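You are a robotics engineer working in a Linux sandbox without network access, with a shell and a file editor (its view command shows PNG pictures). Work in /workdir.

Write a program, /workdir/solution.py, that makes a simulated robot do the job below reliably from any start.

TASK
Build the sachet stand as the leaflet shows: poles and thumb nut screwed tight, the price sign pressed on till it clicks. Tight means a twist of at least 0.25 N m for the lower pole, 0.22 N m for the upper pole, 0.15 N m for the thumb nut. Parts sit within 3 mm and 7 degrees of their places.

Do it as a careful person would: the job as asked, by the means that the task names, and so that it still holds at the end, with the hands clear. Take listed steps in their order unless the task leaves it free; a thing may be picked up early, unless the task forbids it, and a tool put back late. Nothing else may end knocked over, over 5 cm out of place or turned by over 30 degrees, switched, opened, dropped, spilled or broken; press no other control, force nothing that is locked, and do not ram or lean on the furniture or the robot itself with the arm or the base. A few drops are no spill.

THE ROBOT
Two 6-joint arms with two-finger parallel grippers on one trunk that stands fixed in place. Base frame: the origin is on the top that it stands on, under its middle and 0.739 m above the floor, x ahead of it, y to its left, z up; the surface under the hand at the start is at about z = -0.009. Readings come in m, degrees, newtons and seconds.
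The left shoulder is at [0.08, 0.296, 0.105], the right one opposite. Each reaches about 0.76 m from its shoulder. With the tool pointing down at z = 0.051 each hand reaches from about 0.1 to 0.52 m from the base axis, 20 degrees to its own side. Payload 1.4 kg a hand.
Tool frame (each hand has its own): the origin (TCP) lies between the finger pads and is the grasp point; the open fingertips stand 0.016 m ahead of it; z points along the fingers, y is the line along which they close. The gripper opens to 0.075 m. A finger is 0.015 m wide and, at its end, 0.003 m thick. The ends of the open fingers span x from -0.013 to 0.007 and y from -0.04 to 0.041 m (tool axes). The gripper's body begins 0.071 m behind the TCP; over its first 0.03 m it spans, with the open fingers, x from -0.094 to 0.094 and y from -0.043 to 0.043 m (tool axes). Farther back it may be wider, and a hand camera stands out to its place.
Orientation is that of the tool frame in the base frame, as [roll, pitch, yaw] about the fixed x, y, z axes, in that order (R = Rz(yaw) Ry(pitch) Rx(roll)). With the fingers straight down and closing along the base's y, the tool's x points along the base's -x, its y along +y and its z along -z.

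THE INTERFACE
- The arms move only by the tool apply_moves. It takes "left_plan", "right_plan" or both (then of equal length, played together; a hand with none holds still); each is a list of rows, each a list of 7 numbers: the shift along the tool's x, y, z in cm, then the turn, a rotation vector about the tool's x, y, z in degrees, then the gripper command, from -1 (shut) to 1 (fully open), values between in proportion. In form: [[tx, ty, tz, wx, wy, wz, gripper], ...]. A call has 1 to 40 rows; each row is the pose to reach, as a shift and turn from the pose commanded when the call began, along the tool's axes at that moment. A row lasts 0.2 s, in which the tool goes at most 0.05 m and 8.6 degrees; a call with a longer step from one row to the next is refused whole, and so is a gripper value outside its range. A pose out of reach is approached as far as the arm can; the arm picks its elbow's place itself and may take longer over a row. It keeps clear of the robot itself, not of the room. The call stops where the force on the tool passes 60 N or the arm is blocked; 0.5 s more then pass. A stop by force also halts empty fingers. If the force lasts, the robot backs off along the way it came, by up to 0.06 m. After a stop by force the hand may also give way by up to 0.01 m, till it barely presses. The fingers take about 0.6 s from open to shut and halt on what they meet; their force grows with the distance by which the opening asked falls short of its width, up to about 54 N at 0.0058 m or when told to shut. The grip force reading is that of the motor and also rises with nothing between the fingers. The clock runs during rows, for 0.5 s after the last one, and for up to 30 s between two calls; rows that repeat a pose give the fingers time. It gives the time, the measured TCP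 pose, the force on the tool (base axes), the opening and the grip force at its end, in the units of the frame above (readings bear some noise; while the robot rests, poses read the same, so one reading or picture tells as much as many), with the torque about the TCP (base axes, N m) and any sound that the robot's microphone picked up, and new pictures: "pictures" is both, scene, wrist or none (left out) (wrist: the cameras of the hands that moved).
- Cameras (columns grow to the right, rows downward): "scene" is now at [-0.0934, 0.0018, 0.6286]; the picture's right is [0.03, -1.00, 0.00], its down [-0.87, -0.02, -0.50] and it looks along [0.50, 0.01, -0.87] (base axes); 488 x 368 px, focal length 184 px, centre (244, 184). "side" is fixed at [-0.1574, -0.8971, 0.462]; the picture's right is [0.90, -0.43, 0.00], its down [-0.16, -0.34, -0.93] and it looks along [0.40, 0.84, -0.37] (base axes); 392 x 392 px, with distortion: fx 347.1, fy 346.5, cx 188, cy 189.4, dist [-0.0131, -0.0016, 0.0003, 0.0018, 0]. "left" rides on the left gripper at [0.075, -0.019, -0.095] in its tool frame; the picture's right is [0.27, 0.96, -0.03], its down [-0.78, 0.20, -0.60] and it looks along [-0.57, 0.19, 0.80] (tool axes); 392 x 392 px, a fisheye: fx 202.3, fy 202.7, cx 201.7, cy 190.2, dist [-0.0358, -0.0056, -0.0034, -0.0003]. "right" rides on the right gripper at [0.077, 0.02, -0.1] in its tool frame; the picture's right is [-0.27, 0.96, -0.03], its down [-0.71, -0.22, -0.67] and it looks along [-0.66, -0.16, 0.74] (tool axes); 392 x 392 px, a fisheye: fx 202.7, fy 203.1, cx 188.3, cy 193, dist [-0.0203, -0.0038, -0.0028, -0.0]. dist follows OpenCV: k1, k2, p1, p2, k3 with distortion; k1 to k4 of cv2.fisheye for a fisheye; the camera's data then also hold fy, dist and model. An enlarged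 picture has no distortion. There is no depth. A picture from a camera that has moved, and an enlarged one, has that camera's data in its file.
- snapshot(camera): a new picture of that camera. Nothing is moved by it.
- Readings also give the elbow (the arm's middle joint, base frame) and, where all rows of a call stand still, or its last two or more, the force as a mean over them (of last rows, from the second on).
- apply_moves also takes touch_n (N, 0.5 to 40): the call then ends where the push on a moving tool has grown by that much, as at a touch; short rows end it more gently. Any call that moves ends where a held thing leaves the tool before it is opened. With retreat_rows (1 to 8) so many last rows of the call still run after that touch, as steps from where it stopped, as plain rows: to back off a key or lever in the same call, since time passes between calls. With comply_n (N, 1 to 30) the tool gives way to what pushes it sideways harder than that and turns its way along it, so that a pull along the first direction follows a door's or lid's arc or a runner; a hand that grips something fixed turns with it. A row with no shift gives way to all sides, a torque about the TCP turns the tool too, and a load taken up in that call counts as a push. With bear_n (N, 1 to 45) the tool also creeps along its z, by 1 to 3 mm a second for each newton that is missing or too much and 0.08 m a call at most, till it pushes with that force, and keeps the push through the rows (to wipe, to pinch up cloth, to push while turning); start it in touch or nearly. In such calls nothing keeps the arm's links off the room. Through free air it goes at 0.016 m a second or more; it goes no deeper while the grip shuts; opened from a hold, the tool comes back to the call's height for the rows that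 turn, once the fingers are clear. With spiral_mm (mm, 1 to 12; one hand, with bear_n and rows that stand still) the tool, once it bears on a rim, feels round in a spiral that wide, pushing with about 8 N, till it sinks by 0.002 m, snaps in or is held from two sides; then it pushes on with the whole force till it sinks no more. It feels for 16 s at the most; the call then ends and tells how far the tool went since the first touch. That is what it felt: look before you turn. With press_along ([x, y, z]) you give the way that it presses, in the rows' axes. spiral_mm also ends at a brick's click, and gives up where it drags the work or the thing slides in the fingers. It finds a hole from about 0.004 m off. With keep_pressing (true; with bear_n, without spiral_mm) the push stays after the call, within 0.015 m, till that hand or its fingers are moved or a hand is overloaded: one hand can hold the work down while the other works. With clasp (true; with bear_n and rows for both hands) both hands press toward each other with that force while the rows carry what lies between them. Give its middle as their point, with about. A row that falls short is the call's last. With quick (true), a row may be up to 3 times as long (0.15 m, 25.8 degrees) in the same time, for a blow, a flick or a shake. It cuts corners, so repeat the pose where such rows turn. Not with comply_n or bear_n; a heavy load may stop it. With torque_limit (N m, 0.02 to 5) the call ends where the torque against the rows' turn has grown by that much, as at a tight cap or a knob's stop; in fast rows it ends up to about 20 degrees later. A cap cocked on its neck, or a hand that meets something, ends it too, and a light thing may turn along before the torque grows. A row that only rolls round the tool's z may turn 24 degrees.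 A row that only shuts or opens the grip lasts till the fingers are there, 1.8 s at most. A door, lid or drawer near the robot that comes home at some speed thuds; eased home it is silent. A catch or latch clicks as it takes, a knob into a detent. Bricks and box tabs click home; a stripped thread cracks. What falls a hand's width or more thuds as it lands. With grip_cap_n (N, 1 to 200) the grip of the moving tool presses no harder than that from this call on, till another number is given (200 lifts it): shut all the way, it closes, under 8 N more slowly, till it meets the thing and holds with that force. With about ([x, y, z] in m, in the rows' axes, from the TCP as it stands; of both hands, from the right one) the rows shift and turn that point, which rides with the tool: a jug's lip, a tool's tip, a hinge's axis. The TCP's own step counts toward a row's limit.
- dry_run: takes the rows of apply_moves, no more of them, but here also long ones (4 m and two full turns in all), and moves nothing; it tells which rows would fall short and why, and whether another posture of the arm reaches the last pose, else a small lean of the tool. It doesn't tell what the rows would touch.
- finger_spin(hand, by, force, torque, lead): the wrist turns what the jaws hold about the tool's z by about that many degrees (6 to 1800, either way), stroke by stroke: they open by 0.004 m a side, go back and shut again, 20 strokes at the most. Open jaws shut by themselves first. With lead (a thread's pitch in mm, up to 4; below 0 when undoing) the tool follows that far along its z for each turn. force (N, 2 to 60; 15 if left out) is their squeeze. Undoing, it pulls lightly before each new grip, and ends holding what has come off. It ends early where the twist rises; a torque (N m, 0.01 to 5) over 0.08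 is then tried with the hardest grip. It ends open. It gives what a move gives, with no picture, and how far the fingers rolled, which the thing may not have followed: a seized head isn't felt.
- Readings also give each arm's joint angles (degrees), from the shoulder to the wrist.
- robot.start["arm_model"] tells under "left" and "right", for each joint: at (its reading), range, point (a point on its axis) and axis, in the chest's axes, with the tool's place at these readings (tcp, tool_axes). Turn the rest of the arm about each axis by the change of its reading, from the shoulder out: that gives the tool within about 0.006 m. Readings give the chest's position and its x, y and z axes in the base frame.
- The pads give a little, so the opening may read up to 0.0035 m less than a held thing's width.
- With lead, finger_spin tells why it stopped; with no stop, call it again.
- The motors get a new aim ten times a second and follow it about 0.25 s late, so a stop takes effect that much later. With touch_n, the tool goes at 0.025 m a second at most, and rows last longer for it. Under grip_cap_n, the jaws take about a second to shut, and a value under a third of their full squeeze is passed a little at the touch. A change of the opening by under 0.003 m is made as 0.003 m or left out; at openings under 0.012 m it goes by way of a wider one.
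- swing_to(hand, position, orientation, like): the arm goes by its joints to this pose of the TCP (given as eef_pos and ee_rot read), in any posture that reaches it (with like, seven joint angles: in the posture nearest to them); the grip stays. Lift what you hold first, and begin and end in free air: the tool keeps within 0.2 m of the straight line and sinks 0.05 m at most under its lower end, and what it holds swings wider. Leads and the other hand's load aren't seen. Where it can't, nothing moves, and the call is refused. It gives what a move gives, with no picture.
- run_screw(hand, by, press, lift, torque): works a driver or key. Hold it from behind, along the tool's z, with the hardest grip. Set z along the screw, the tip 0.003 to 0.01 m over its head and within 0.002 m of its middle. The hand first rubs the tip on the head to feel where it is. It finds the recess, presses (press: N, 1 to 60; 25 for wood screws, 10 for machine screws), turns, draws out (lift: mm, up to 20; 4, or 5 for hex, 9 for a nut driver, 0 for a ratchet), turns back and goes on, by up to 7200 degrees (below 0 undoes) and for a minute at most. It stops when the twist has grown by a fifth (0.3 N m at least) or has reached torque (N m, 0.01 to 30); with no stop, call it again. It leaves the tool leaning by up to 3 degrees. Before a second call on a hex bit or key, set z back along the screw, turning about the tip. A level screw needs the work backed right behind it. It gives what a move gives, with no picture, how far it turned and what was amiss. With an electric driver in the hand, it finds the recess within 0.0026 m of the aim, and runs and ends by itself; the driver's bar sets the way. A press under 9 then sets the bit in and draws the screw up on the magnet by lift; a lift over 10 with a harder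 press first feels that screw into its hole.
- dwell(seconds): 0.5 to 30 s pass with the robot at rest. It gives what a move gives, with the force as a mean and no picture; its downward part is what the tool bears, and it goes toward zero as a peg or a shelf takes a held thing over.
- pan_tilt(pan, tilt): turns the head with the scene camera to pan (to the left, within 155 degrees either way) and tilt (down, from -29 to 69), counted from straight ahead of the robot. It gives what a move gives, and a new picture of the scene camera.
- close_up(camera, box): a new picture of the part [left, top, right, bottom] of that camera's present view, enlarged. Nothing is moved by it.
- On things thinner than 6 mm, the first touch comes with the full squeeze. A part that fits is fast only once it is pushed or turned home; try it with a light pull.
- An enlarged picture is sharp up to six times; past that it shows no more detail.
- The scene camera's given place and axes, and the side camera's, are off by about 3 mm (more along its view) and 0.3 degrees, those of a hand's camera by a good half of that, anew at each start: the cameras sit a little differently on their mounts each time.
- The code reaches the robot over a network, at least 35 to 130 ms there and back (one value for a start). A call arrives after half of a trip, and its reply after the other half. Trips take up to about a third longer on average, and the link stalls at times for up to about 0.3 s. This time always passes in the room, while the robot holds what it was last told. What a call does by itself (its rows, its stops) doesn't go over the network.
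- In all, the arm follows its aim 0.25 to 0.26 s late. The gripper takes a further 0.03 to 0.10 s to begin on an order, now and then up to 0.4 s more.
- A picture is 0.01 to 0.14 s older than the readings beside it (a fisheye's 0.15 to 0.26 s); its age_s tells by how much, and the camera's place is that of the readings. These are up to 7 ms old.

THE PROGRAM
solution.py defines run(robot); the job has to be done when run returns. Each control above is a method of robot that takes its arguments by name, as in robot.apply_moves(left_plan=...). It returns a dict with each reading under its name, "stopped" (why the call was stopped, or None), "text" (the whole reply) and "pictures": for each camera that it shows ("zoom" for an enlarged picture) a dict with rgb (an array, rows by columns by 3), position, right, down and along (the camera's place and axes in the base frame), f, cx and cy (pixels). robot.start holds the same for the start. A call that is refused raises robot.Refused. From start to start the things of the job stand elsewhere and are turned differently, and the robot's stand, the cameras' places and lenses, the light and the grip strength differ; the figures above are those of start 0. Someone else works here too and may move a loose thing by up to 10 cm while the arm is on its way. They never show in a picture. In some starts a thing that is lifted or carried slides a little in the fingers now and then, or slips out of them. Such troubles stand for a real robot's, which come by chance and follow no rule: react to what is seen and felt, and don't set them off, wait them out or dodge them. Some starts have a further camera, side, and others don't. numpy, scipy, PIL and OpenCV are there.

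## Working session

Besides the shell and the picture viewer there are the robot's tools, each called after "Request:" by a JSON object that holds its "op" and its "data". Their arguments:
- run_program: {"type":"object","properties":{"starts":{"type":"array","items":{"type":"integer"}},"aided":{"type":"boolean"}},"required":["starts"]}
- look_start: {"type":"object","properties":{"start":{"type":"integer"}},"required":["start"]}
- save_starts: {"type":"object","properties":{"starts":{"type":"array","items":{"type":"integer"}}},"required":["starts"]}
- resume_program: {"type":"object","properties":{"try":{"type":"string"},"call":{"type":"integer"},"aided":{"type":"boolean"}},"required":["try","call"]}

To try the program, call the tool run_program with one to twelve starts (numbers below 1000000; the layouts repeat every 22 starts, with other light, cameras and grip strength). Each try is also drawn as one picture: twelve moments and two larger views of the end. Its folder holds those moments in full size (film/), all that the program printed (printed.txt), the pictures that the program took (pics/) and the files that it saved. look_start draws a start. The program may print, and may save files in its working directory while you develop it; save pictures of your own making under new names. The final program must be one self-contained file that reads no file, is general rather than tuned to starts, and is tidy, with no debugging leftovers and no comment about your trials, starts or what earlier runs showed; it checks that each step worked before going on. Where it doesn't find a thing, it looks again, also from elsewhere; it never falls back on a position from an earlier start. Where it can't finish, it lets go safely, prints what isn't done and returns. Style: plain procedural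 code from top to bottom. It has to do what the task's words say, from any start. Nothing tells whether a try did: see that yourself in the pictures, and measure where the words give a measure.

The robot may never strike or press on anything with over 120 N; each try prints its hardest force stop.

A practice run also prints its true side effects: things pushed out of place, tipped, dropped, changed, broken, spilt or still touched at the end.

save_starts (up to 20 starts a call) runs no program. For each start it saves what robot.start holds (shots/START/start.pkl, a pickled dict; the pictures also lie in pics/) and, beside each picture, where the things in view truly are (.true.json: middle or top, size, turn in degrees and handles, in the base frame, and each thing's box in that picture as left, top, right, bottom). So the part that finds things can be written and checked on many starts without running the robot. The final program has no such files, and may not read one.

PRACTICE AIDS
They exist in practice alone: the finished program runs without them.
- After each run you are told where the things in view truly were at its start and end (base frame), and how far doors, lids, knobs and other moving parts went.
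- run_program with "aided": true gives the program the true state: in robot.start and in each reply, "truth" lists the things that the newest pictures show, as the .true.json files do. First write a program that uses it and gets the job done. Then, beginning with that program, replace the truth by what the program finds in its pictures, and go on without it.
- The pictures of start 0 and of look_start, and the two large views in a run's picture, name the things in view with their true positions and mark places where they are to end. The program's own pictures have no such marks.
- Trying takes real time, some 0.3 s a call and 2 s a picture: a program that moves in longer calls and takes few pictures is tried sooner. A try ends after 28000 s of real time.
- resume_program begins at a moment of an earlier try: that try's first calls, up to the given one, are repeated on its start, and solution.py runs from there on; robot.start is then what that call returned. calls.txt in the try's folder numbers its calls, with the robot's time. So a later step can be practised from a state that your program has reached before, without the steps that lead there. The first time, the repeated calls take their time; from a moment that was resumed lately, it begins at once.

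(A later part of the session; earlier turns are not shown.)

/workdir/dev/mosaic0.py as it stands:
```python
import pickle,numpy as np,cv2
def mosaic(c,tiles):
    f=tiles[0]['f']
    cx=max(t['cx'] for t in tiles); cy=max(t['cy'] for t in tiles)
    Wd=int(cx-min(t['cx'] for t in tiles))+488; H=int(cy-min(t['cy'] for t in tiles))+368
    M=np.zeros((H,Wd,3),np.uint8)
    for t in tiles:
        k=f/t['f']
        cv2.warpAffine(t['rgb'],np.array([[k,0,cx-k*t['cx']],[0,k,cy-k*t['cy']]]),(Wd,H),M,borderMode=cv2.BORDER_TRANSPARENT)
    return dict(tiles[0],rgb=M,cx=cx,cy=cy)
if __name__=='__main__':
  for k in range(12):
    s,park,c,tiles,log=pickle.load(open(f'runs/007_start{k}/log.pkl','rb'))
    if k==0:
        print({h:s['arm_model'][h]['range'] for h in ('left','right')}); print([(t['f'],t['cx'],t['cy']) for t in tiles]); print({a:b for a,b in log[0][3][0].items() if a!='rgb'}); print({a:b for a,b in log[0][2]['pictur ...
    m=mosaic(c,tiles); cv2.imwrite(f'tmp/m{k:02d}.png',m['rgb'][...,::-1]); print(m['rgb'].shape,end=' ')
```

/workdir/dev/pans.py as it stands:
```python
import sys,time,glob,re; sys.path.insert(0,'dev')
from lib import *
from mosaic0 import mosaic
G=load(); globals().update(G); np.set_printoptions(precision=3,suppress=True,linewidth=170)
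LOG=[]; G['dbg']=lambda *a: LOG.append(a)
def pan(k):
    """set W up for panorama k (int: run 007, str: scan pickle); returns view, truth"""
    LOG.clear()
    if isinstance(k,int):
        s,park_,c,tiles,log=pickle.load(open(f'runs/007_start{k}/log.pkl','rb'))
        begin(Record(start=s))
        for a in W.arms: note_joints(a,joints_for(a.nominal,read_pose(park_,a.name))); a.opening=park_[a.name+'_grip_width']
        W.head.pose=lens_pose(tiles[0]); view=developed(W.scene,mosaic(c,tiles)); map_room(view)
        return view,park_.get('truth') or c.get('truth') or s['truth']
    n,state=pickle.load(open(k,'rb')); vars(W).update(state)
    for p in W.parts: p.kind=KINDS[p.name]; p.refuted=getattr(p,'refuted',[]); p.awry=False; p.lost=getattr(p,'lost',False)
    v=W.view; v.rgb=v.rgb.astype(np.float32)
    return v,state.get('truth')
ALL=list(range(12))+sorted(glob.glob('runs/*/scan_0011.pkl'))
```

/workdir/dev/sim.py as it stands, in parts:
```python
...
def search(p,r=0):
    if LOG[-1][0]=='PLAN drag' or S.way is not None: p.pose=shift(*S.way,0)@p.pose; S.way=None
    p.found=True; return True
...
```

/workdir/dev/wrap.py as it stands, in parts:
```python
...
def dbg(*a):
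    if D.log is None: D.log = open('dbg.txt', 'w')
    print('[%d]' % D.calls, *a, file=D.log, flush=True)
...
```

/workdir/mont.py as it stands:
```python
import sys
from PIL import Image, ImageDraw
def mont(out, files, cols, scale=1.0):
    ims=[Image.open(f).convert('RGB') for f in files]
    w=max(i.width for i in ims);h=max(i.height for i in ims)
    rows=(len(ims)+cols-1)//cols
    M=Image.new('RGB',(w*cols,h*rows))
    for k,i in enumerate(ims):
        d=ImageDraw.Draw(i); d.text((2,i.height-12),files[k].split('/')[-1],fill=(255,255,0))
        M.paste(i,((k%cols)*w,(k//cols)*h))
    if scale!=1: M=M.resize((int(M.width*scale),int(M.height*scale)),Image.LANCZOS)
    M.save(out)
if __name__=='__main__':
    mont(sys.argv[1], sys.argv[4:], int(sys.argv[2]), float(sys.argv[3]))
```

View /workdir/tmp/a.png

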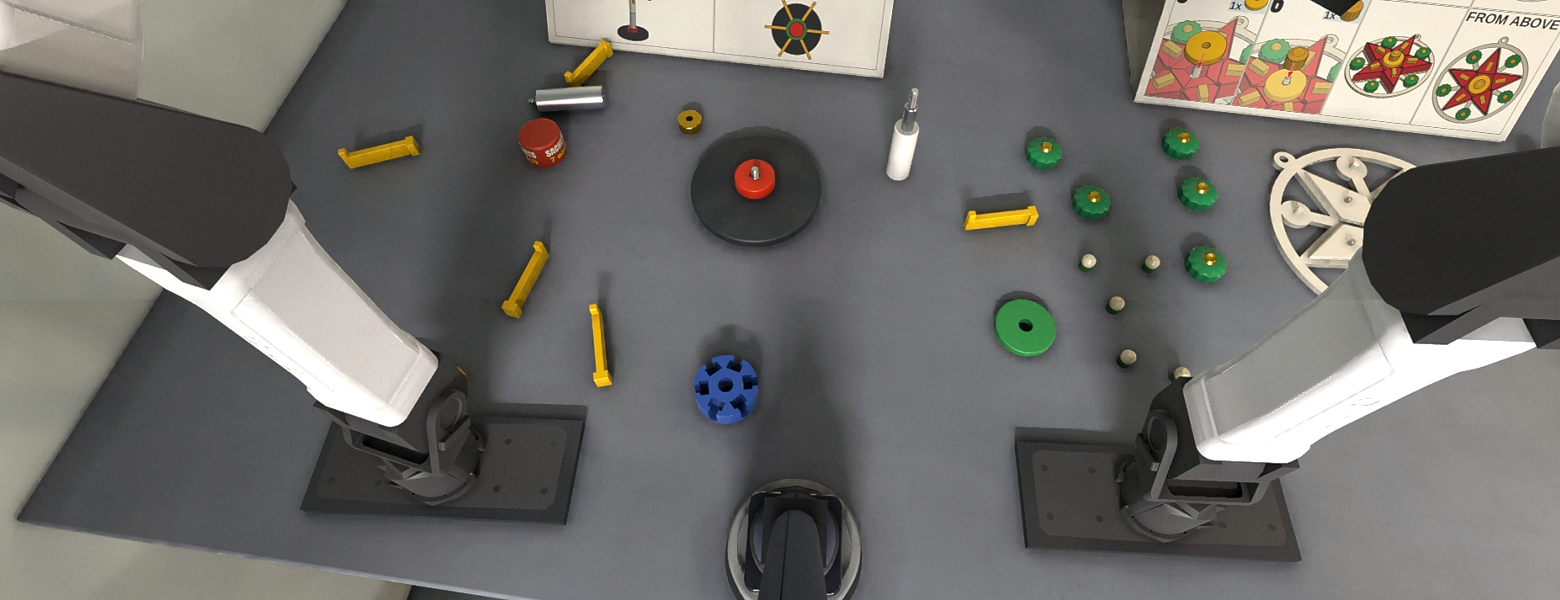

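```bash
cd /workdir && P='PLAN|STEP.*False|SEARCH|OPTION.*True$|heard|stopped|DRY'; echo 14; ./dv 029_start14 440 500 "$P" 150; ./dv 029_start14 880 950 "$P|EDGE|SEAT|HEIGHT" 150; echo 15; ./dv 029_start15 720 790 "$P" 150; ./dv 029_start15 950 1010 "$P|EDGE|SEAT|HEIGHT" 150; echo 20; ./dv 029_start20 540 800 "$P" 150; ./dv 029_start20 1070 1140 "$P" 150
```

```text
14
[449] PLAN hook 3.4 left -.97 [.24 .26 -0. 1.]
[450] DRY left hand would fall short: row 5,6 (row 5: the arm would meet the robot's body; short by .005 m and 1.0 degrees; no clear posture reaches t
[450] PLAN hook none 3.4009223008754255 0
[450] PLAN hook 3.3 left -1.0 [.25 .13 -0. 1.]
[451] DRY left hand would fall short: row 6 (row 6: the arm would meet the robot's body; short by .058 m and 12.0 degrees; no clear posture reaches th
[451] PLAN hook none 3.2513967005989883 1
[451] PLAN hook 2.6 right -.77 [.24 .14 -0. 1.]
[453] DRY right hand would fall short: row 6 (row 6: the arm would meet the robot's body; short by .027 m and 2.0 degrees; no clear posture reaches th
[453] PLAN hook none 2.6189939098332635 2
[453] PLAN drag hook 7.10047611739865 right [.06 .03] [-.34 .67 -.67]
[461] SEARCH hook
[471] OPTION hook .9 [.15 .26 0.] -113 [0. 0. 1.] False True
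[473] OPTION hook .85 [.15 .26 0.] -113 [0. 0. 1.] False True
[473] PLAN hook 2.5 left -.94 [.13 -.11 -0. 1.]
[475] DRY left hand would fall short: row 6 (row 6: the arm would meet the robot's body; short by .069 m and 14.0 degrees; no clear posture reaches th
[475] PLAN hook none 2.481555070400708 3
[475] PLAN hook 2.0 left -.94 [.15 -.1 -0. 1.]
[476] DRY left hand would fall short: row 6 (row 6: the arm would meet the robot's body; short by .082 m and 17.0 degrees; no clear posture reaches th
[476] PLAN hook none 2.0317051106338093 4
[476] PLAN hook 1.4 left -1.0 [.17 -.1 -0. 1.]
[477] DRY left hand would fall short: row 6 (row 6: the arm would meet the robot's body; short by .076 m and 15.0 degrees; no clear posture reaches th
[477] PLAN hook none 1.3720560164492128 5
[477] PLAN drag hook 7.292116520228212 right [.06 -.04] [-.6 .37 -.71]
[488] SEARCH hook
[498] OPTION hook .9 [.15 .25 0.] -117 [0. 0. 1.] False True
[500] OPTION hook .84 [.14 .26 0.] -117 [0. 0. 1.] False True
[500] PLAN hook 2.3 left -1.0 [.25 -.07 -0. 1.]
[900] PLAN cover 4.6 left -.77 False
[912] mv l 36} t 1526.4 [.2105,-.1802,.0796] F [.7,.8,-1.2] M [.05,-.01,.02] w .0 44.0 stopped in row 9 (left hand): the held thing left the tool; the
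[913] STEP cover False
[915] SEARCH cover
[926] OPTION cover .87 [.26 -.16 -0.] 3 [0. 0. 1.] False True
[928] OPTION cover .8 [.26 -.16 0.] 14 [0. 0. 1.] False True
[928] PLAN cover 5.0 left -.77 False
15
[722] PLAN hook 4.5 left -1.0 [.26 .34 -.01 1.]
[741] PLAN hook 4.5 left -.81 False
[753] mv l 33} t 1568.6 [.2554,.294,.1032] F [-.4,1.5,-1.5] M [.01,-.04,.02] w .0 38.8 stopped in row 5 (left hand): the held thing left the tool; the
[754] STEP 4 False
[756] SEARCH hook
[766] OPTION hook .86 [.29 .33 0.] -141 [0. 0. 1.] False True
[768] OPTION hook .85 [.29 .33 0.] -140 [0. 0. 1.] False True
[768] PLAN hook 3.7 left -.81 False
[950] PLAN cover 5.0 left -.77 False
[973] STEP cover False
[976] mv l 20} t 1832.8 [.3281,.2793,.0487] F [1.3,-.4,1.4] M [-.02,.0,-.03] w .0 38.5 stopped in row 19 (left hand): the held thing left the tool; th
[979] SEARCH cover
[990] OPTION cover .88 [.34 .28 0.] 0 [0. 0. 1.] False True
[992] OPTION cover .7 [.34 .28 0.] 11 [0. 0. 1.] False True
[992] PLAN cover 4.9 left -.77 False
20
[568] PLAN hook 4.7 left -.97 [.22 .21 -.01 1.]
[570] DRY left hand would fall short: row 6 (row 6: the arm would meet the robot's body; short by .018 m and 3.0 degrees; no clear posture reaches the
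[570] PLAN hook none 4.739988119981548 0
[570] PLAN hook 4.7 right -.97 [.18 -.03 -.01 1.]
[571] DRY right hand would fall short: row 6 (row 6: the arm would meet the robot's body; short by .01 m and 1.0 degrees; no clear posture reaches the
[571] PLAN hook none 4.684005528416398 1
[571] PLAN hook 4.7 left -.94 [.29 .14 -.01 1.]
[572] DRY left hand would fall short: row 6 (row 6: the arm would meet the robot's body; short by .021 m and 1.0 degrees; no clear posture reaches the
[572] PLAN hook none 4.6650330937417595 2
[572] PLAN drag hook 6.989032168854368 left [-.07 0.] [-.05 .03 -1.]
[581] SEARCH hook
[591] OPTION hook .89 [.1 .16 -0.] 162 [0. 0. 1.] False True
[593] OPTION hook .88 [.1 .16 0.] 162 [0. 0. 1.] False True
[593] PLAN hook 4.3 left -1.0 [.29 .16 -.01 1.]
[610] PLAN hook 4.2 left -1.0 [.16 .06 -.01 1.]
[611] DRY left hand would fall short: row 2,3,4,5,6 (row 2: the arm would meet the robot's body; short by .005 m and 7.0 degrees; no clear posture rea
[611] PLAN hook none 4.2006530399762125 3
[611] PLAN hook 3.7 right -1.0 [.18 -.03 -.01 1.]
[613] DRY right hand would fall short: row 6 (row 6: the arm would meet the robot's body; short by .022 m and 1.0 degrees; no clear posture reaches th
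[613] PLAN hook none 3.6524224129886784 4
[613] PLAN hook 3.6 left -.77 [.31 -.17 -.01 1.]
[614] DRY left hand would fall short: row 6 (row 6: the arm would meet the robot's body; short by .018 m and 3.0 degrees; no clear posture reaches the
[614] PLAN hook none 3.5729414233814505 5
[614] PLAN drag hook 6.988241744697229 left [-.07 0.] [-.07 -.02 -1.]
[623] SEARCH hook
[633] OPTION hook .89 [.1 .16 0.] 164 [0. 0. 1.] False True
[635] OPTION hook .85 [.1 .16 0.] 164 [0. 0. 1.] False True
[635] PLAN hook 3.2 left -.94 [.3 -.16 -.01 1.]
[648] PLAN hook 3.0 left -.94 [.16 .06 -.01 1.]
[649] DRY left hand would fall short: row 2,3,4,5,6 (row 2: the arm would meet the robot's body; short by .015 m and 21.0 degrees; no clear posture re
[649] PLAN hook none 2.9962533195002488 6
[649] PLAN hook 3.0 left -.97 [.16 .06 -.01 1.]
[650] DRY left hand would fall short: row 3,4,5,6 (row 3: the arm would meet the robot's body; short by .013 m and 25.0 degrees; no clear posture reac
[650] PLAN hook none 2.9706075066419 7
[650] PLAN hook 2.9 right -.77 [.27 -.19 -.01 1.]
[652] DRY right hand would fall short: row 6 (row 6: the arm would meet the robot's body; short by .037 m and 7.0 degrees; no clear posture reaches th
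[652] PLAN hook none 2.9052135510404544 8
[652] PLAN hook 5.0 right -1.0 [.17 -.08 -.01 1.]
[673] PLAN hook 2.8 left -1.0 [.16 .1 -.01 1.]
[675] DRY left hand would fall short: row 6 (row 6: the arm would meet the robot's body; short by .057 m and 285.0 degrees; no clear posture reaches t
[675] PLAN hook none 2.841348808901682 9
[675] PLAN hook 1.9 left -.77 [.24 -.33 -.01 1.]
[676] DRY left hand would fall short: row 6 (row 6: the arm would meet the robot's body; short by .012 m and 3.0 degrees; no clear posture reaches the
[676] PLAN hook none 1.8749476925598336 10
[676] PLAN hook 1.3 right -.94 [.24 -.16 -.01 1.]
[693] PLAN hook 1.0 left -.97 [.2 .1 -.01 1.]
[696] DRY left hand would fall short: row 6 (row 6: the arm would meet the robot's body; short by .051 m and 295.0 degrees; no clear posture reaches t
[696] PLAN hook none .9993781032271257 11
[696] PLAN drag hook 7.105105618369762 right [.06 -.04] [-.12 .52 -.84]
[705] SEARCH hook
[715] OPTION hook .9 [.1 .16 0.] 164 [0. 0. 1.] False True
[717] OPTION hook .75 [.1 .16 0.] 164 [0. 0. 1.] False True
[717] PLAN hook .4 left -.87 [.23 .17 -.01 1.]
[719] DRY left hand would fall short: row 3,4,5,6 (row 3: the arm would meet the robot's body; short by .024 m and 10.0 degrees; no clear posture reac
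[719] PLAN hook none .43607928185273936 12
[719] PLAN hook .2 left -1.0 [.26 .07 -.01 1.]
[720] DRY left hand would fall short: row 5,6 (row 5: the arm would meet the robot's body; short by .006 m and .0 degrees; no clear posture reaches th
[720] PLAN hook none .18052443217833383 13
[720] PLAN hook .1 right -.91 [.28 .07 -.01 1.]
[722] DRY right hand would fall short: row 6 (row 6: the arm would meet the robot's body; short by .037 m and 4.0 degrees; no clear posture reaches th
[722] PLAN hook none .12459071154712581 14
[722] PLAN drag hook 7.10900047391706 right [.06 -.04] [-.32 .04 -.95]
[731] SEARCH hook
[741] OPTION hook .89 [.1 .16 0.] 164 [0. 0. 1.] False True
[744] OPTION hook .82 [.1 .16 0.] 164 [0. 0. 1.] False True
[744] PLAN hook none None 15
[744] PLAN hook none None 16
[744] PLAN hook none None 17
[744] PLAN hook 4.8 left -1.0 [.28 .23 -.01 1.]
[769] PLAN hook none None 18
[769] PLAN hook none None 19
[769] PLAN hook none None 20
[769] STEP 1 False
[769] PLAN hook 3.3 right -.81 False
[781] PLAN hook 4.9 left -1.0 [.19 .08 -.01 1.]
[1094] SEARCH hook
[1104] OPTION hook .81 [.1 .16 0.] 164 [0. 0. 1.] False True
[1106] OPTION hook .79 [.1 .16 0.] 164 [0. 0. 1.] False True
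[1106] PLAN hook 4.0 left -.94 [.25 .18 -.01 1.]
[1108] DRY left hand would fall short: row 6 (row 6: the arm would meet the robot's body; short by .015 m and 4.0 degrees; no clear posture reaches th
[1108] PLAN hook none 4.043968564630514 0
[1108] PLAN hook 4.0 left -.97 [.24 .19 -.01 1.]
[1109] DRY left hand would fall short: row 6 (row 6: the arm would meet the robot's body; short by .014 m and 2.0 degrees; no clear posture reaches th
[1109] PLAN hook none 4.011913366163251 1
[1109] PLAN hook 3.9 left -1.0 [.19 .01 -.01 1.]
[1110] DRY left hand would fall short: row 6 (row 6: the arm would meet the robot's body; short by .005 m and 5.0 degrees; no clear posture reaches th
[1110] PLAN hook none 3.862468220263769 2
[1110] PLAN drag hook 7.1150978461098795 right [.06 -.04] [-.78 -.03 -.62]
[1120] SEARCH hook
[1130] OPTION hook .81 [.1 .16 0.] 164 [0. 0. 1.] False True
[1132] OPTION hook .78 [.1 .16 0.] 164 [0. 0. 1.] False True
[1132] PLAN hook 4.1 right -.97 [.19 .01 -.01 1.]
```

```bash
cd /workdir && cat dev/tf.py par; cat dev/t1.py
```

```text
from pans import *
for k in ALL[int(sys.argv[1])::2] if len(sys.argv)==2 else [a for a in ALL if any(s in str(a) for s in sys.argv[2:])][int(sys.argv[1])::2]:
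    view,T=pan(k); t0=time.time(); [setattr(p,'lost',True) for p in W.parts if os.environ.get('LOST')]; scan(view,table_spots()); out='%s t%.0f miss %s awry %s | '%(str(k)[5:-14] or k,time.time()-t0,[p.name for p in W.parts if not p.found],[p.name for p in W.parts if p.awry])
    for n in KINDS:
        o=[l for l in LOG if l[0]=='OPTION' and l[1]==n]; acc=[l for l in o if l[-1]]
        out+='%s %.2f '%(n[:3],min([l[2] for l in acc],default=0))
    print(out.replace('0.','.'),flush=True)
    for p in W.parts:
        if p.found and T:
            m=place_of(p,where(p)); t=min([t for t in T if NAMES.get(t['name'])==p.name],key=lambda t:norm(m-t['centre']),default=None)
            if t is None or norm((m-t['centre'])[:2])>.016 or (t['tilt']>45)!=(where(p)[2,2]<.5) or p.name=='hook' and abs(wrapped(heading(where(p)[:,0])-t['yaw']))>6: print('   BAD',p.name,m,round(where(p)[2,2],1),round(heading(where(p)[:,0])),t and (t['centre'],t['yaw'],t['tilt']))
#!/bin/bash
s=$1; shift; cd /workdir; (python $s 0 "$@" > tmp/o0 2>&1 & python $s 1 "$@" > tmp/o1 2>&1; wait); cat tmp/o0 tmp/o1
from pans import *
view,T=pan(sys.argv[1]); 
for p in missing(): p.lost=True
ms=missing(); scan(view,table_spots())
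for l in LOG:
    if l[0]=='OPTION': print(*l)
ims=[]
for p in ms:
    if p.found:
        fit=match(view,p,LYING); u=fit.edges.pixels.mean(0).astype(int); im=draw(view,[fit],4.0)
        ims.append(im[max(0,4*u[1]-300):4*u[1]+300,max(0,4*u[0]-300):4*u[0]+300])
sheet(ims or [view.rgb.clip(0,255).astype(np.uint8)],3)
```

```bash
cd /workdir && ./dv 029_start20 572 581 'mv|fit|MISS|PLAN' 170; ./dv 029_start20 593 610 'mv|fit l|fit r|MISS|PLAN' 170;  ./dv 029_start20 696 705 'mv|fit|MISS|PLAN' 170; shopt -s nullglob; python mont.py tmp/a.png 4 1 runs/029_start20/fit_057[5-6]_*.jpg runs/029_start20/fit_{0598,0599,0600,0601,0602,0603,0604,0605,0606,0607,0608,0609,0610}_*.jpg
```

```text
[572] PLAN hook none 4.6650330937417595 2
[572] PLAN drag hook 6.989032168854368 left [-.07 0.] [-.05 .03 -1.]
[574] MISS .2 3
[575] fit left hook sup .81 sh 1.00 sur 6 mm [2. .6 1.4] deg [-.4 .2 .5]
[593] fit right hook sup .85 sh 1.00 sur 2 mm [-.3 .4 -2.] deg [-0. .1 .4]
[593] fit right hook sup .56 sh 1.00 sur 0 mm [-.1 1. 1.4] deg [-.6 -.1 -.1]
[593] fit right hook sup .37 sh 1.00 sur 104 mm [3. .4 10.2] deg [-1.2 -.4 .4]
[593] fit right hook sup .39 sh 1.00 sur 82 mm [2. 1.7 6.7] deg [-1.5 -.8 .7]
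[593] fit right hook sup .38 sh 1.00 sur 98 mm [1.4 1.3 9.] deg [-1.1 -0. 0.]
[593] fit right hook sup .35 sh 1.00 sur 102 mm [-3.9 4.2 9.] deg [-1.1 -.3 .1]
[593] fit right hook sup .85 sh 1.00 sur 2 mm [.5 .5 -1.2] deg [.1 .2 .3]
[593] PLAN hook 4.3 left -1.0 [.29 .16 -.01 1.]
[594] MISS 1.2 0
[601] MISS .8 3
[602] fit left hook sup .80 sh 1.00 sur 4 mm [1. .6 1.3] deg [0. .1 .1]
[604] fit left hook sup .81 sh 1.00 sur 2 mm [-.5 -.4 -0.] deg [.1 -.1 .1]
[610] PLAN hook 4.2 left -1.0 [.16 .06 -.01 1.]
[696] PLAN hook none .9993781032271257 11
[696] PLAN drag hook 7.105105618369762 right [.06 -.04] [-.12 .52 -.84]
[698] MISS .5 3
[699] fit right hook sup .83 sh 1.00 sur 2 mm [-.3 .7 -.4] deg [-.3 -.1 .2]
```

View /workdir/tmp/a.png

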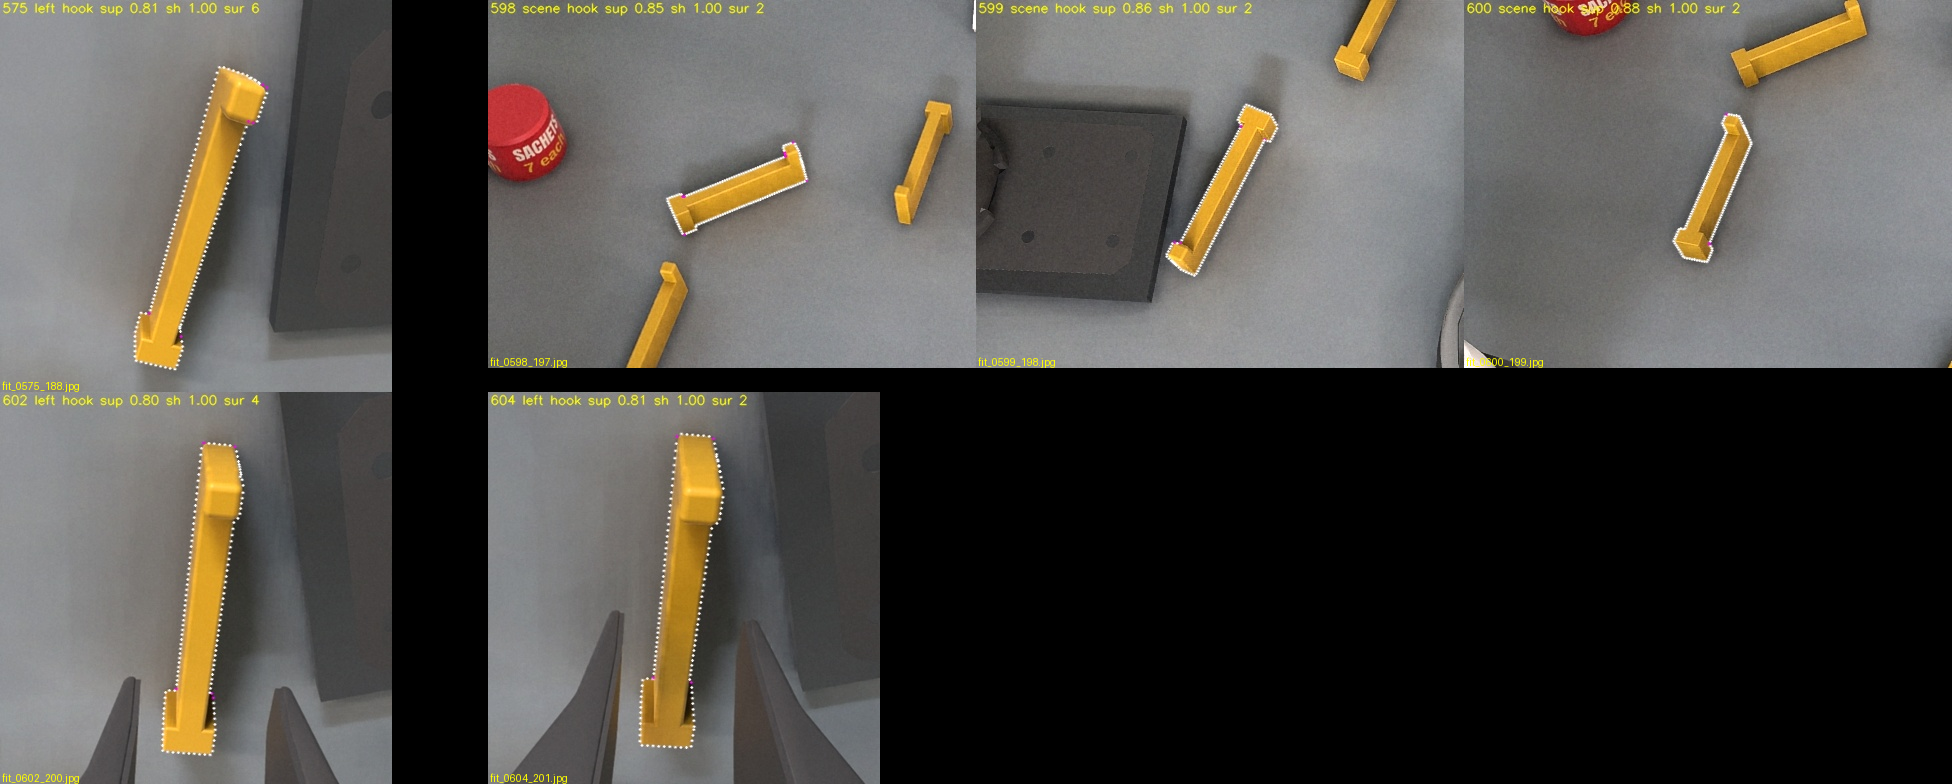

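```bash
cd /workdir && ./dv 029_start20 573 581 'apply|swing' 330; ./dv 029_start20 603 610 'apply|swing' 330;  ./dv 029_start20 660 673 'apply|swing' 330; ./dv 029_start20 698 705 'apply|swing' 330; echo 14; ./dv 029_start14 453 461 'apply|swing' 300;
```

```text
[574] mv l 15} t 1364.9 [.102,.132,.0648] F [.0,-.1,1.6] M [.01,.03,-.05] w .0 39.4
[576] mv l 5} t 1366.7 [.1013,.133,.036] F [-.1,.1,1.5] M [.04,.0,.01] w .0 39.0
[577] mv l 2} t 1367.7 [.1025,.1336,.0346] F [.0,1.8,1.7] M [.06,.04,-.01] w .0 39.6
[578] mv l 5} t 1369.3 [.1025,.1329,.0298] F [1.2,-1.6,11.8] M [.08,.06,-.01] w .0 38.9
[579] mv l 25} t 1375.2 [.0246,.1276,.0258] F [.8,-1.2,.6] M [.02,-.01,-.03] w .0 40.4
[580] mv l 7} t 1377.2 [.0265,.1258,.0664] F [-.6,.2,-2.1] M [-.03,-.04,-.05] w .0 39.1
[603] mv l 6} t 1407.9 [.0582,.1439,.034] F [.8,.4,.5] M [.03,.05,-.02] w .026 .0
[605] mv l 5} t 1409.7 [.0578,.1371,.0174] F [.2,-1.8,3.7] M [.17,.02,-.03] w .026 .1
[606] mv l 2} t 1410.5 [.0579,.1377,.0171] F [.5,-3.0,4.2] M [.22,.0,-.02] w .0257 .0 left hand out of reach,approached as far as the arm can: row 1 (row 1: the arm would meet the robot's body; short by .004 m and 1.0 degrees)
[607] swing_to {'hand': 'left','position': [.06,.14,.02],'orientation': [-176.8,4.2,159.7]} t 1411.3 [.0585,.1374,.0172] F [.0,-1.9,2.8] M [.24,-.02,-.02] w .026 .0
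[608] mv l 2} t 1412.1 [.0575,.1377,.0177] F [-.2,-3.7,2.0] M [.13,.02,-.03] w .0257 .0 left hand out of reach,approached as far as the arm can: row 1 (row 1: the arm would meet the robot's body; short by .006 m and 1.0 degrees)
[609] swing_to {'hand': 'left','position': [.06,.14,.02],'orientation': [-176.7,4.2,159.7]} t 1413.0 [.0583,.1371,.0176] F [.5,-1.6,1.5] M [.15,-.02,-.03] w .026 .1
[610] mv l 9} t 1415.4 [.0595,.1386,.0694] F [-1.3,-.3,-1.8] M [-.06,-.01,-.01] w .026 .1
[660] mv r 5} t 1481.3 [.1797,.088,.0158] F [-.5,.3,1.8] M [-.05,.0,.03] w .026 .2
[661] mv r 2} t 1482.6 [.1799,.0883,.0158] F [.1,-.3,.5] M [-.05,.0,.02] w .0065 51.0
[662] mv r 7} t 1484.6 [.1818,.0913,.0532] F [-.4,.9,-1.0] M [-.01,-.01,-.01] w .0065 50.6
[664] mv r 20} t 1489.4 [.1968,-.0461,.0429] F [1.4,1.9,.2] M [-.05,.0,-.02] w .0065 50.9
[667] mv r 5} t 1491.3 [.1962,-.0479,.0161] F [-.4,.3,1.0] M [-.03,-.01,-.02] w .0065 51.1
[668] mv r 5} t 1493.0 [.1958,-.0477,.0119] F [.4,-.2,5.1] M [.02,-.1,.0] w .0065 50.8
[669] mv r 2} t 1494.0 [.1957,-.0477,.0123] F [-.1,-.4,3.0] M [.06,-.07,-.02] w .0065 51.1
[670] mv r 2} t 1495.2 [.1956,-.0477,.0123] F [.1,.7,-.5] M [-.02,-.03,-.04] w .0127 .1
[671] mv r 2} t 1496.6 [.1956,-.0477,.0123] F [.1,-.4,.9] M [.01,-.01,.0] w .0257 .0
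[672] mv r 9} t 1499.0 [.197,-.0457,.0645] F [-.7,-.6,-1.4] M [.02,.0,-.01] w .0257 .0
[698] mv r 30} t 1543.2 [.116,.1531,.0595] F [-2.1,-4.0,-1.0] M [.04,-.08,-.01] w .0 39.1
[700] mv r 4} t 1544.9 [.1143,.1549,.037] F [.3,-.1,.6] M [-.02,.02,-.02] w .0 39.2
[701] mv r 2} t 1545.9 [.1136,.1538,.0339] F [1.5,2.5,.3] M [-.03,-.03,.04] w .0 39.5
[702] mv r 5} t 1547.5 [.1123,.1547,.031] F [2.0,-.3,3.6] M [-.06,-.01,.0] w .0 39.4
[703] mv r 25} t 1553.1 [.1734,.117,.0249] F [1.4,2.9,-.3] M [.0,.01,-.01] w .0 39.0
[704] mv r 7} t 1555.1 [.1741,.1161,.0644] F [-.2,.1,-1.4] M [.0,.03,-.01] w .0 39.1
14
[455] mv r 36} t 914.6 [.1621,.2462,.0516] F [1.4,1.4,-1.3] M [.06,.06,.0] w .0 41.1
[457] mv r 4} t 916.1 [.1614,.2509,.033] F [.5,.1,1.2] M [-.06,-.03,-.01] w .0 40.4
[458] mv r 2} t 917.0 [.1615,.2511,.0319] F [2.8,3.0,.2] M [-.03,.03,.02] w .0 40.6
[459] mv r 6} t 918.8 [.1609,.2537,.0263] F [1.5,-.6,1.1] M [-.05,-.01,-.02] w .0 40.9
[460] mv r 24} t 924.2 [.226,.2852,.022] F [-1.5,-2.0,-.1] M [.02,.01,.0] w .0 40.5
```

```bash
cd /workdir && cat > dev/drags.py <<'E'
import glob,re
for f in sorted(glob.glob('runs/0[2-9]*/dbg.txt')):
    if 'start16' in f: continue
    L=open(f).read().split('\n')
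    for i,l in enumerate(L):
        m=re.search(r'PLAN drag (.*?) [\d.]+ (\w+) (\[.*?\])',l)
        if m:
            mv=[x for x in L[i:i+30] if re.search(r"plan': 2[3-7]\}.* w 0.0 ",x)]
            op=[x for x in L[i:i+400] if 'OPTION '+m.group(1) in x and x.endswith('True')]
            k=[j for j,x in enumerate(L[i+1:i+30]) if 'PLAN' in x or 'SEARCH' in x]
            if mv and op and k and 'SEARCH' in L[i+1+k[0]]:
                print(f[5:-8],m.group(1),m.group(3),'end',re.search(r't [\d.]+ (\[.*?\])',mv[-1]).group(1),'->',re.search(r'\[[^\]]*\]',op[0][8:]).group(0))
E
python dev/drags.py; grep -c "DRY.*body" runs/02[369]*/dbg.txt | grep -v ":0" | sed 's/runs.//;s/.dbg.txt//' | tr '\n' ' '; grep -h "DRY" runs/029_start20/dbg.txt | head -2; cat dev/pans.py | head -40
```

```text
022_start44 hook [0.   0.07] end [0.1101, 0.0446, 0.0229] -> [ 0.1  -0.02  0.  ]
022_start44 sign [0.04 0.06] end [0.2103, -0.2841, 0.0366] -> [ 0.17 -0.35  0.  ]
022_start44 sign [0.04 0.06] end [0.2115, -0.2863, 0.0385] -> [ 0.17 -0.35  0.  ]
022_start44 sign [0.   0.07] end [0.1798, -0.2773, 0.037] -> [ 0.17 -0.35  0.  ]
022_start44 sign [ 0.06 -0.04] end [0.2397, -0.3729, 0.0402] -> [ 0.18 -0.35  0.  ]
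022_start45 hook [0.   0.07] end [0.3799, -0.2962, 0.3306] -> [ 0.21 -0.05  0.  ]
022_start46 hook [0.06 0.03] end [0.1847, 0.2036, 0.0299] -> [0.12 0.16 0.  ]
022_start46 hook [0.06 0.03] end [0.1862, 0.2026, 0.0297] -> [0.12 0.16 0.  ]
022_start49 lower pole [-0.03  0.06] end [0.5006, 0.0411, 0.031] -> [ 0.51 -0.02  0.01]
022_start49 lower pole [-0.03  0.06] end [0.497, 0.0312, 0.0358] -> [ 0.51 -0.01  0.01]
022_start50 upper pole [-0.   -0.07] end [0.4338, -0.2838, 0.0298] -> [ 0.39 -0.21  0.01]
022_start50 upper pole [-0.   -0.07] end [0.4271, -0.2883, 0.0296] -> [ 0.39 -0.21  0.01]
022_start50 upper pole [0.04 0.06] end [0.4896, -0.1175, 0.0368] -> [ 0.42 -0.17  0.01]
022_start50 upper pole [0.04 0.06] end [0.4864, -0.1189, 0.0365] -> [ 0.42 -0.17  0.01]
022_start50 upper pole [0.04 0.06] end [0.4892, -0.1187, 0.034] -> [ 0.42 -0.17  0.01]
022_start50 upper pole [0.04 0.06] end [0.4861, -0.1297, 0.0351] -> [ 0.42 -0.17  0.01]
022_start50 upper pole [0.04 0.06] end [0.4828, -0.1249, 0.0332] -> [ 0.42 -0.17  0.01]
022_start50 upper pole [0.04 0.06] end [0.4874, -0.1238, 0.032] -> [ 0.42 -0.17  0.01]
022_start50 upper pole [0.04 0.06] end [0.4862, -0.1256, 0.032] -> [ 0.42 -0.17  0.01]
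022_start50 upper pole [-0.06 -0.03] end [0.3847, -0.2268, 0.0275] -> [ 0.41 -0.18  0.01]
022_start50 upper pole [-0.07  0.  ] end [0.3695, -0.1957, 0.0258] -> [ 0.4  -0.18  0.01]
022_start50 upper pole [-0.06 -0.03] end [0.3552, -0.234, 0.0277] -> [ 0.39 -0.18  0.01]
022_start50 upper pole [-0.07  0.  ] end [0.3414, -0.1999, 0.0276] -> [ 0.4  -0.17  0.01]
022_start50 upper pole [-0.06 -0.03] end [0.3659, -0.2298, 0.0292] -> [ 0.4  -0.17  0.01]
022_start51 hook [-0.   -0.07] end [0.2525, 0.0457, 0.0291] -> [0.24 0.11 0.  ]
022_start51 hook [-0.   -0.07] end [0.1987, 0.1434, 0.0294] -> [0.18 0.19 0.01]
022_start51 hook [-0.   -0.07] end [0.3929, -0.2993, 0.3394] -> [0.18 0.19 0.01]
022_start52 hook [ 0.06 -0.04] end [0.2504, 0.2548, 0.0257] -> [0.2  0.29 0.  ]
022_start52 hook [ 0.06 -0.04] end [0.2514, 0.2579, 0.0254] -> [0.2  0.29 0.  ]
022_start52 hook [0.06 0.03] end [0.3428, 0.3025, 0.0271] -> [0.31 0.28 0.  ]
022_start53 collar [0.04 0.06] end [0.1402, -0.12, 0.0238] -> [ 0.14 -0.14  0.  ]
022_start53 lower pole [-0.07  0.  ] end [0.2978, 0.1801, 0.0405] -> [0.34 0.19 0.01]
022_start53 upper pole [-0.04 -0.06] end [0.4049, -0.1504, 0.0482] -> [ 0.44 -0.12  0.01]
022_start53 upper pole [-0.04 -0.06] end [0.4042, -0.1531, 0.0469] -> [ 0.59 -0.33  0.01]
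022_start54 hook [-0.   -0.07] end [0.1641, 0.1808, 0.0346] -> [0.16 0.26 0.  ]
022_start54 hook [ 0.04 -0.06] end [0.3768, -0.298, 0.3371] -> [0.15 0.26 0.  ]
022_start55 hook [-0.06  0.03] end [0.3732, 0.2186, 0.3397] -> [0.29 0.05 0.02]
022_start55 hook [-0.06  0.03] end [0.2196, 0.0597, 0.0481] -> [0.29 0.05 0.02]
022_start55 hook [-0.06  0.03] end [0.3738, 0.2198, 0.3391] -> [0.29 0.05 0.02]
022_start55 hook [-0.06  0.03] end [0.2227, 0.0612, 0.0456] -> [0.29 0.05 0.02]
022_start55 hook [-0.04 -0.06] end [0.3753, 0.2183, 0.339] -> [0.29 0.05 0.02]
022_start55 hook [-0.06  0.03] end [0.2151, 0.0648, 0.0414] -> [0.29 0.05 0.02]
022_start55 hook [-0.07  0.  ] end [0.411, -0.1826, 0.0706] -> [ 0.4  -0.18  0.  ]
022_start55 hook [-0.03  0.06] end [0.2372, 0.0955, 0.0441] -> [0.29 0.05 0.02]
022_start55 hook [-0.03  0.06] end [0.2383, 0.0966, 0.0438] -> [0.29 0.05 0.02]
022_start55 hook [-0.03  0.06] end [0.3734, 0.2219, 0.3412] -> [0.29 0.05 0.02]
022_start55 hook [-0.03  0.06] end [0.2455, 0.1044, 0.0393] -> [0.29 0.05 0.02]
022_start55 hook [-0.03  0.06] end [0.2405, 0.0921, 0.0393] -> [0.29 0.05 0.03]
022_start55 hook [-0.07  0.  ] end [0.4188, -0.1828, 0.0702] -> [ 0.4  -0.18  0.  ]
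022_start55 hook [-0.07  0.  ] end [0.4176, -0.1828, 0.071] -> [ 0.4  -0.18  0.  ]
022_start55 hook [-0.07  0.  ] end [0.4164, -0.1844, 0.0686] -> [ 0.4  -0.18  0.  ]
023_start66 hook [0.06 0.03] end [0.2005, -0.1876, 0.0235] -> [ 0.14 -0.23  0.01]
023_start66 sign [ 0.07 -0.  ] end [0.3638, -0.2974, 0.323] -> [ 0.23 -0.35  0.  ]
023_start68 hook [0.06 0.03] end [0.1837, 0.1941, 0.0207] -> [0.1  0.17 0.  ]
023_start68 hook [0.06 0.03] end [0.3809, -0.3093, 0.3358] -> [0.11 0.17 0.  ]
023_start69 hook [ 0.06 -0.04] end [0.1915, 0.1988, 0.0212] -> [0.12 0.25 0.  ]
023_start69 hook [ 0.06 -0.04] end [0.1877, 0.1996, 0.0213] -> [0.12 0.25 0.  ]
023_start69 hook [ 0.07 -0.  ] end [0.197, 0.2359, 0.0291] -> [0.12 0.25 0.  ]
023_start69 hook [ 0.04 -0.06] end [0.1669, 0.1786, 0.0265] -> [0.12 0.25 0.01]
023_start71 lower pole [-0.   -0.07] end [0.5277, -0.0917, 0.0309] -> [ 0.52 -0.01  0.01]
023_start71 lower pole [-0.   -0.07] end [0.5381, -0.1008, 0.0241] -> [ 0.53 -0.12  0.01]
023_start72 hub [ 0.07 -0.  ] end [0.23, -0.3574, 0.0314] -> [ 0.22 -0.35 -0.  ]
023_start73 hook [-0.   -0.07] end [0.1978, 0.138, 0.0297] -> [0.19 0.21 0.01]
023_start74 hook [ 0.06 -0.04] end [0.2558, 0.2576, 0.0224] -> [0.19 0.29 0.01]
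023_start76 hook [-0.   -0.07] end [0.1656, 0.181, 0.0352] -> [0.15 0.25 0.  ]
023_start76 hook [ 0.04 -0.06] end [0.1921, 0.1917, 0.0369] -> [0.15 0.25 0.  ]
023_start77 nut [0.   0.07] end [0.3743, 0.2202, 0.3419] -> [ 0.15 -0.24  0.  ]
023_start77 nut [ 0.07 -0.  ] end [0.2091, -0.2498, 0.0324] -> [ 0.21 -0.25  0.  ]
026_start88 sign [ 0.06 -0.04] end [0.3631, -0.2999, 0.3225] -> [ 0.23 -0.38  0.  ]
026_start90 hook [0.06 0.03] end [0.1819, 0.1981, 0.0226] -> [0.11 0.16 0.  ]
026_start91 hook [ 0.06 -0.04] end [0.1913, 0.207, 0.0365] -> [0.18 0.22 0.  ]
026_start93 lower pole [-0.   -0.07] end [0.5303, -0.0926, 0.0347] -> [ 0.52 -0.01  0.01]
026_start93 lower pole [-0.03  0.06] end [0.5053, 0.0365, 0.0317] -> [ 0.52 -0.01  0.01]
026_start94 hub [ 0.06 -0.04] end [0.2248, -0.3933, 0.0326] -> [ 0.21 -0.38  0.  ]
026_start95 hook [-0.   -0.07] end [0.1964, 0.1468, 0.0268] -> [0.18 0.19 0.01]
026_start96 hook [ 0.06 -0.04] end [0.3736, 0.2111, 0.3383] -> [0.19 0.29 0.01]
026_start98 hook [-0.   -0.07] end [0.1596, 0.1868, 0.0356] -> [0.16 0.25 0.  ]
026_start98 hook [ 0.04 -0.06] end [0.1938, 0.1867, 0.0315] -> [0.16 0.25 0.  ]
026_start99 nut [0.   0.07] end [0.3776, 0.2206, 0.3421] -> [ 0.16 -0.18  0.  ]
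027_start88 sign [0.04 0.06] end [0.371, 0.2157, 0.3381] -> [ 0.18 -0.35  0.  ]
027_start93 lower pole [-0.03  0.06] end [0.4995, 0.0418, 0.028] -> [ 0.52 -0.01  0.01]
027_start97 collar [0.04 0.06] end [0.137, -0.1238, 0.0226] -> [ 0.14 -0.15  0.  ]
028_start88 sign [0.04 0.06] end [0.369, 0.2163, 0.3362] -> [ 0.18 -0.35  0.  ]
028_start93 lower pole [-0.03  0.06] end [0.5008, 0.0302, 0.0299] -> [ 0.51 -0.01  0.01]
028_start93 lower pole [-0.03  0.06] end [0.4976, 0.0422, 0.0324] -> [ 0.51 -0.01  0.01]
029_start12 lower pole [0.06 0.03] end [0.2227, -0.2606, 0.0277] -> [ 0.16 -0.27  0.01]
029_start12 lower pole [0.06 0.03] end [0.3772, -0.3011, 0.335] -> [ 0.17 -0.26  0.01]
029_start12 lower pole [ 0.07 -0.  ] end [0.2367, -0.2866, 0.0277] -> [ 0.24 -0.25  0.01]
029_start14 hook [0.06 0.03] end [0.226, 0.2852, 0.022] -> [0.15 0.26 0.  ]
029_start14 hook [ 0.06 -0.04] end [0.2164, 0.214, 0.0162] -> [0.15 0.25 0.  ]
029_start17 sign [ 0.06 -0.04] end [0.2225, 0.2654, 0.0442] -> [0.17 0.3  0.  ]
029_start17 sign [ 0.04 -0.06] end [0.2002, 0.2382, 0.0418] -> [0.17 0.3  0.  ]
029_start19 lower pole [-0.03  0.06] end [0.4504, -0.4713, 0.0268] -> [0.46 0.32 0.01]
029_start19 lower pole [-0.07  0.  ] end [0.4013, -0.6246, 0.0227] -> [0.46 0.32 0.01]
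029_start19 lower pole [-0.06 -0.03] end [0.4035, -0.6485, 0.0256] -> [0.46 0.32 0.01]
029_start19 lower pole [-0.04 -0.06] end [0.4306, 0.2196, 0.021] -> [0.47 0.24 0.01]
029_start19 hook [ 0.06 -0.04] end [0.1968, 0.3427, 0.0192] -> [0.2  0.34 0.  ]
029_start20 hook [-0.07  0.  ] end [0.0246, 0.1276, 0.0258] -> [ 0.1   0.16 -0.  ]
029_start20 hook [-0.07  0.  ] end [0.0249, 0.1305, 0.0239] -> [0.1  0.16 0.  ]
029_start20 hook [ 0.06 -0.04] end [0.1734, 0.117, 0.0249] -> [0.1  0.16 0.  ]
029_start20 hook [ 0.06 -0.04] end [0.162, 0.1175, 0.0177] -> [0.1  0.16 0.  ]
029_start20 hook [ 0.06 -0.04] end [0.1692, 0.108, 0.018] -> [0.1  0.16 0.  ]
029_start20 nut [0.06 0.03] end [0.1427, -0.1214, 0.0193] -> [ 0.09 -0.13 -0.  ]
029_start20 nut [0.06 0.03] end [0.1388, -0.1247, 0.031] -> [ 0.15 -0.1   0.  ]
029_start21 hook [ 0.07 -0.  ] end [0.3719, 0.2153, 0.3376] -> [0.16 0.32 0.01]
023_start66:11 023_start68:8 023_start69:39 023_start71:1 023_start72:7 023_start73:2 023_start74:2 023_start75:11 023_start76:8 023_start77:18 026_start88:8 026_start89:1 026_start90:4 026_start91:24 026_start93:3 026_start94:4 026_start95:1 026_start96:2 026_start97:8 026_start98:13 026_start99:7 029_start12:4 029_start14:7 029_start16:1 029_start17:6 029_start19:1 029_start20:26 029_start21:21 [123] DRY right hand would fall short: row 6 (row 6: the arm would meet the robot's body; short by 0.007 m and 2.0 degrees; no clear posture reaches the last pose from here; it does with the tool turned by [-13.0, -6.0, -4.0] degrees about the base axes)
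[527] DRY right hand would fall short: row 6 (row 6: the arm would meet the robot's body; short by 0.009 m and 5.0 degrees; no clear posture reaches the last pose from here; it does with the tool turned by [-4.0, 11.0, -9.0] degrees about the base axes)
import sys,time,glob,re; sys.path.insert(0,'dev')
from lib import *
from mosaic0 import mosaic
G=load(); globals().update(G); np.set_printoptions(precision=3,suppress=True,linewidth=170)
LOG=[]; G['dbg']=lambda *a: LOG.append(a)
def pan(k):
    """set W up for panorama k (int: run 007, str: scan pickle); returns view, truth"""
    LOG.clear()
    if isinstance(k,int):
        s,park_,c,tiles,log=pickle.load(open(f'runs/007_start{k}/log.pkl','rb'))
        begin(Record(start=s))
        for a in W.arms: note_joints(a,joints_for(a.nominal,read_pose(park_,a.name))); a.opening=park_[a.name+'_grip_width']
        W.head.pose=lens_pose(tiles[0]); view=developed(W.scene,mosaic(c,tiles)); map_room(view)
        return view,park_.get('truth') or c.get('truth') or s['truth']
    n,state=pickle.load(open(k,'rb')); vars(W).update(state)
    for p in W.parts: p.kind=KINDS[p.name]; p.refuted=getattr(p,'refuted',[]); p.awry=False; p.lost=getattr(p,'lost',False)
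    v=W.view; v.rgb=v.rgb.astype(np.float32)
    return v,state.get('truth')
ALL=list(range(12))+sorted(glob.glob('runs/*/scan_0011.pkl'))
```

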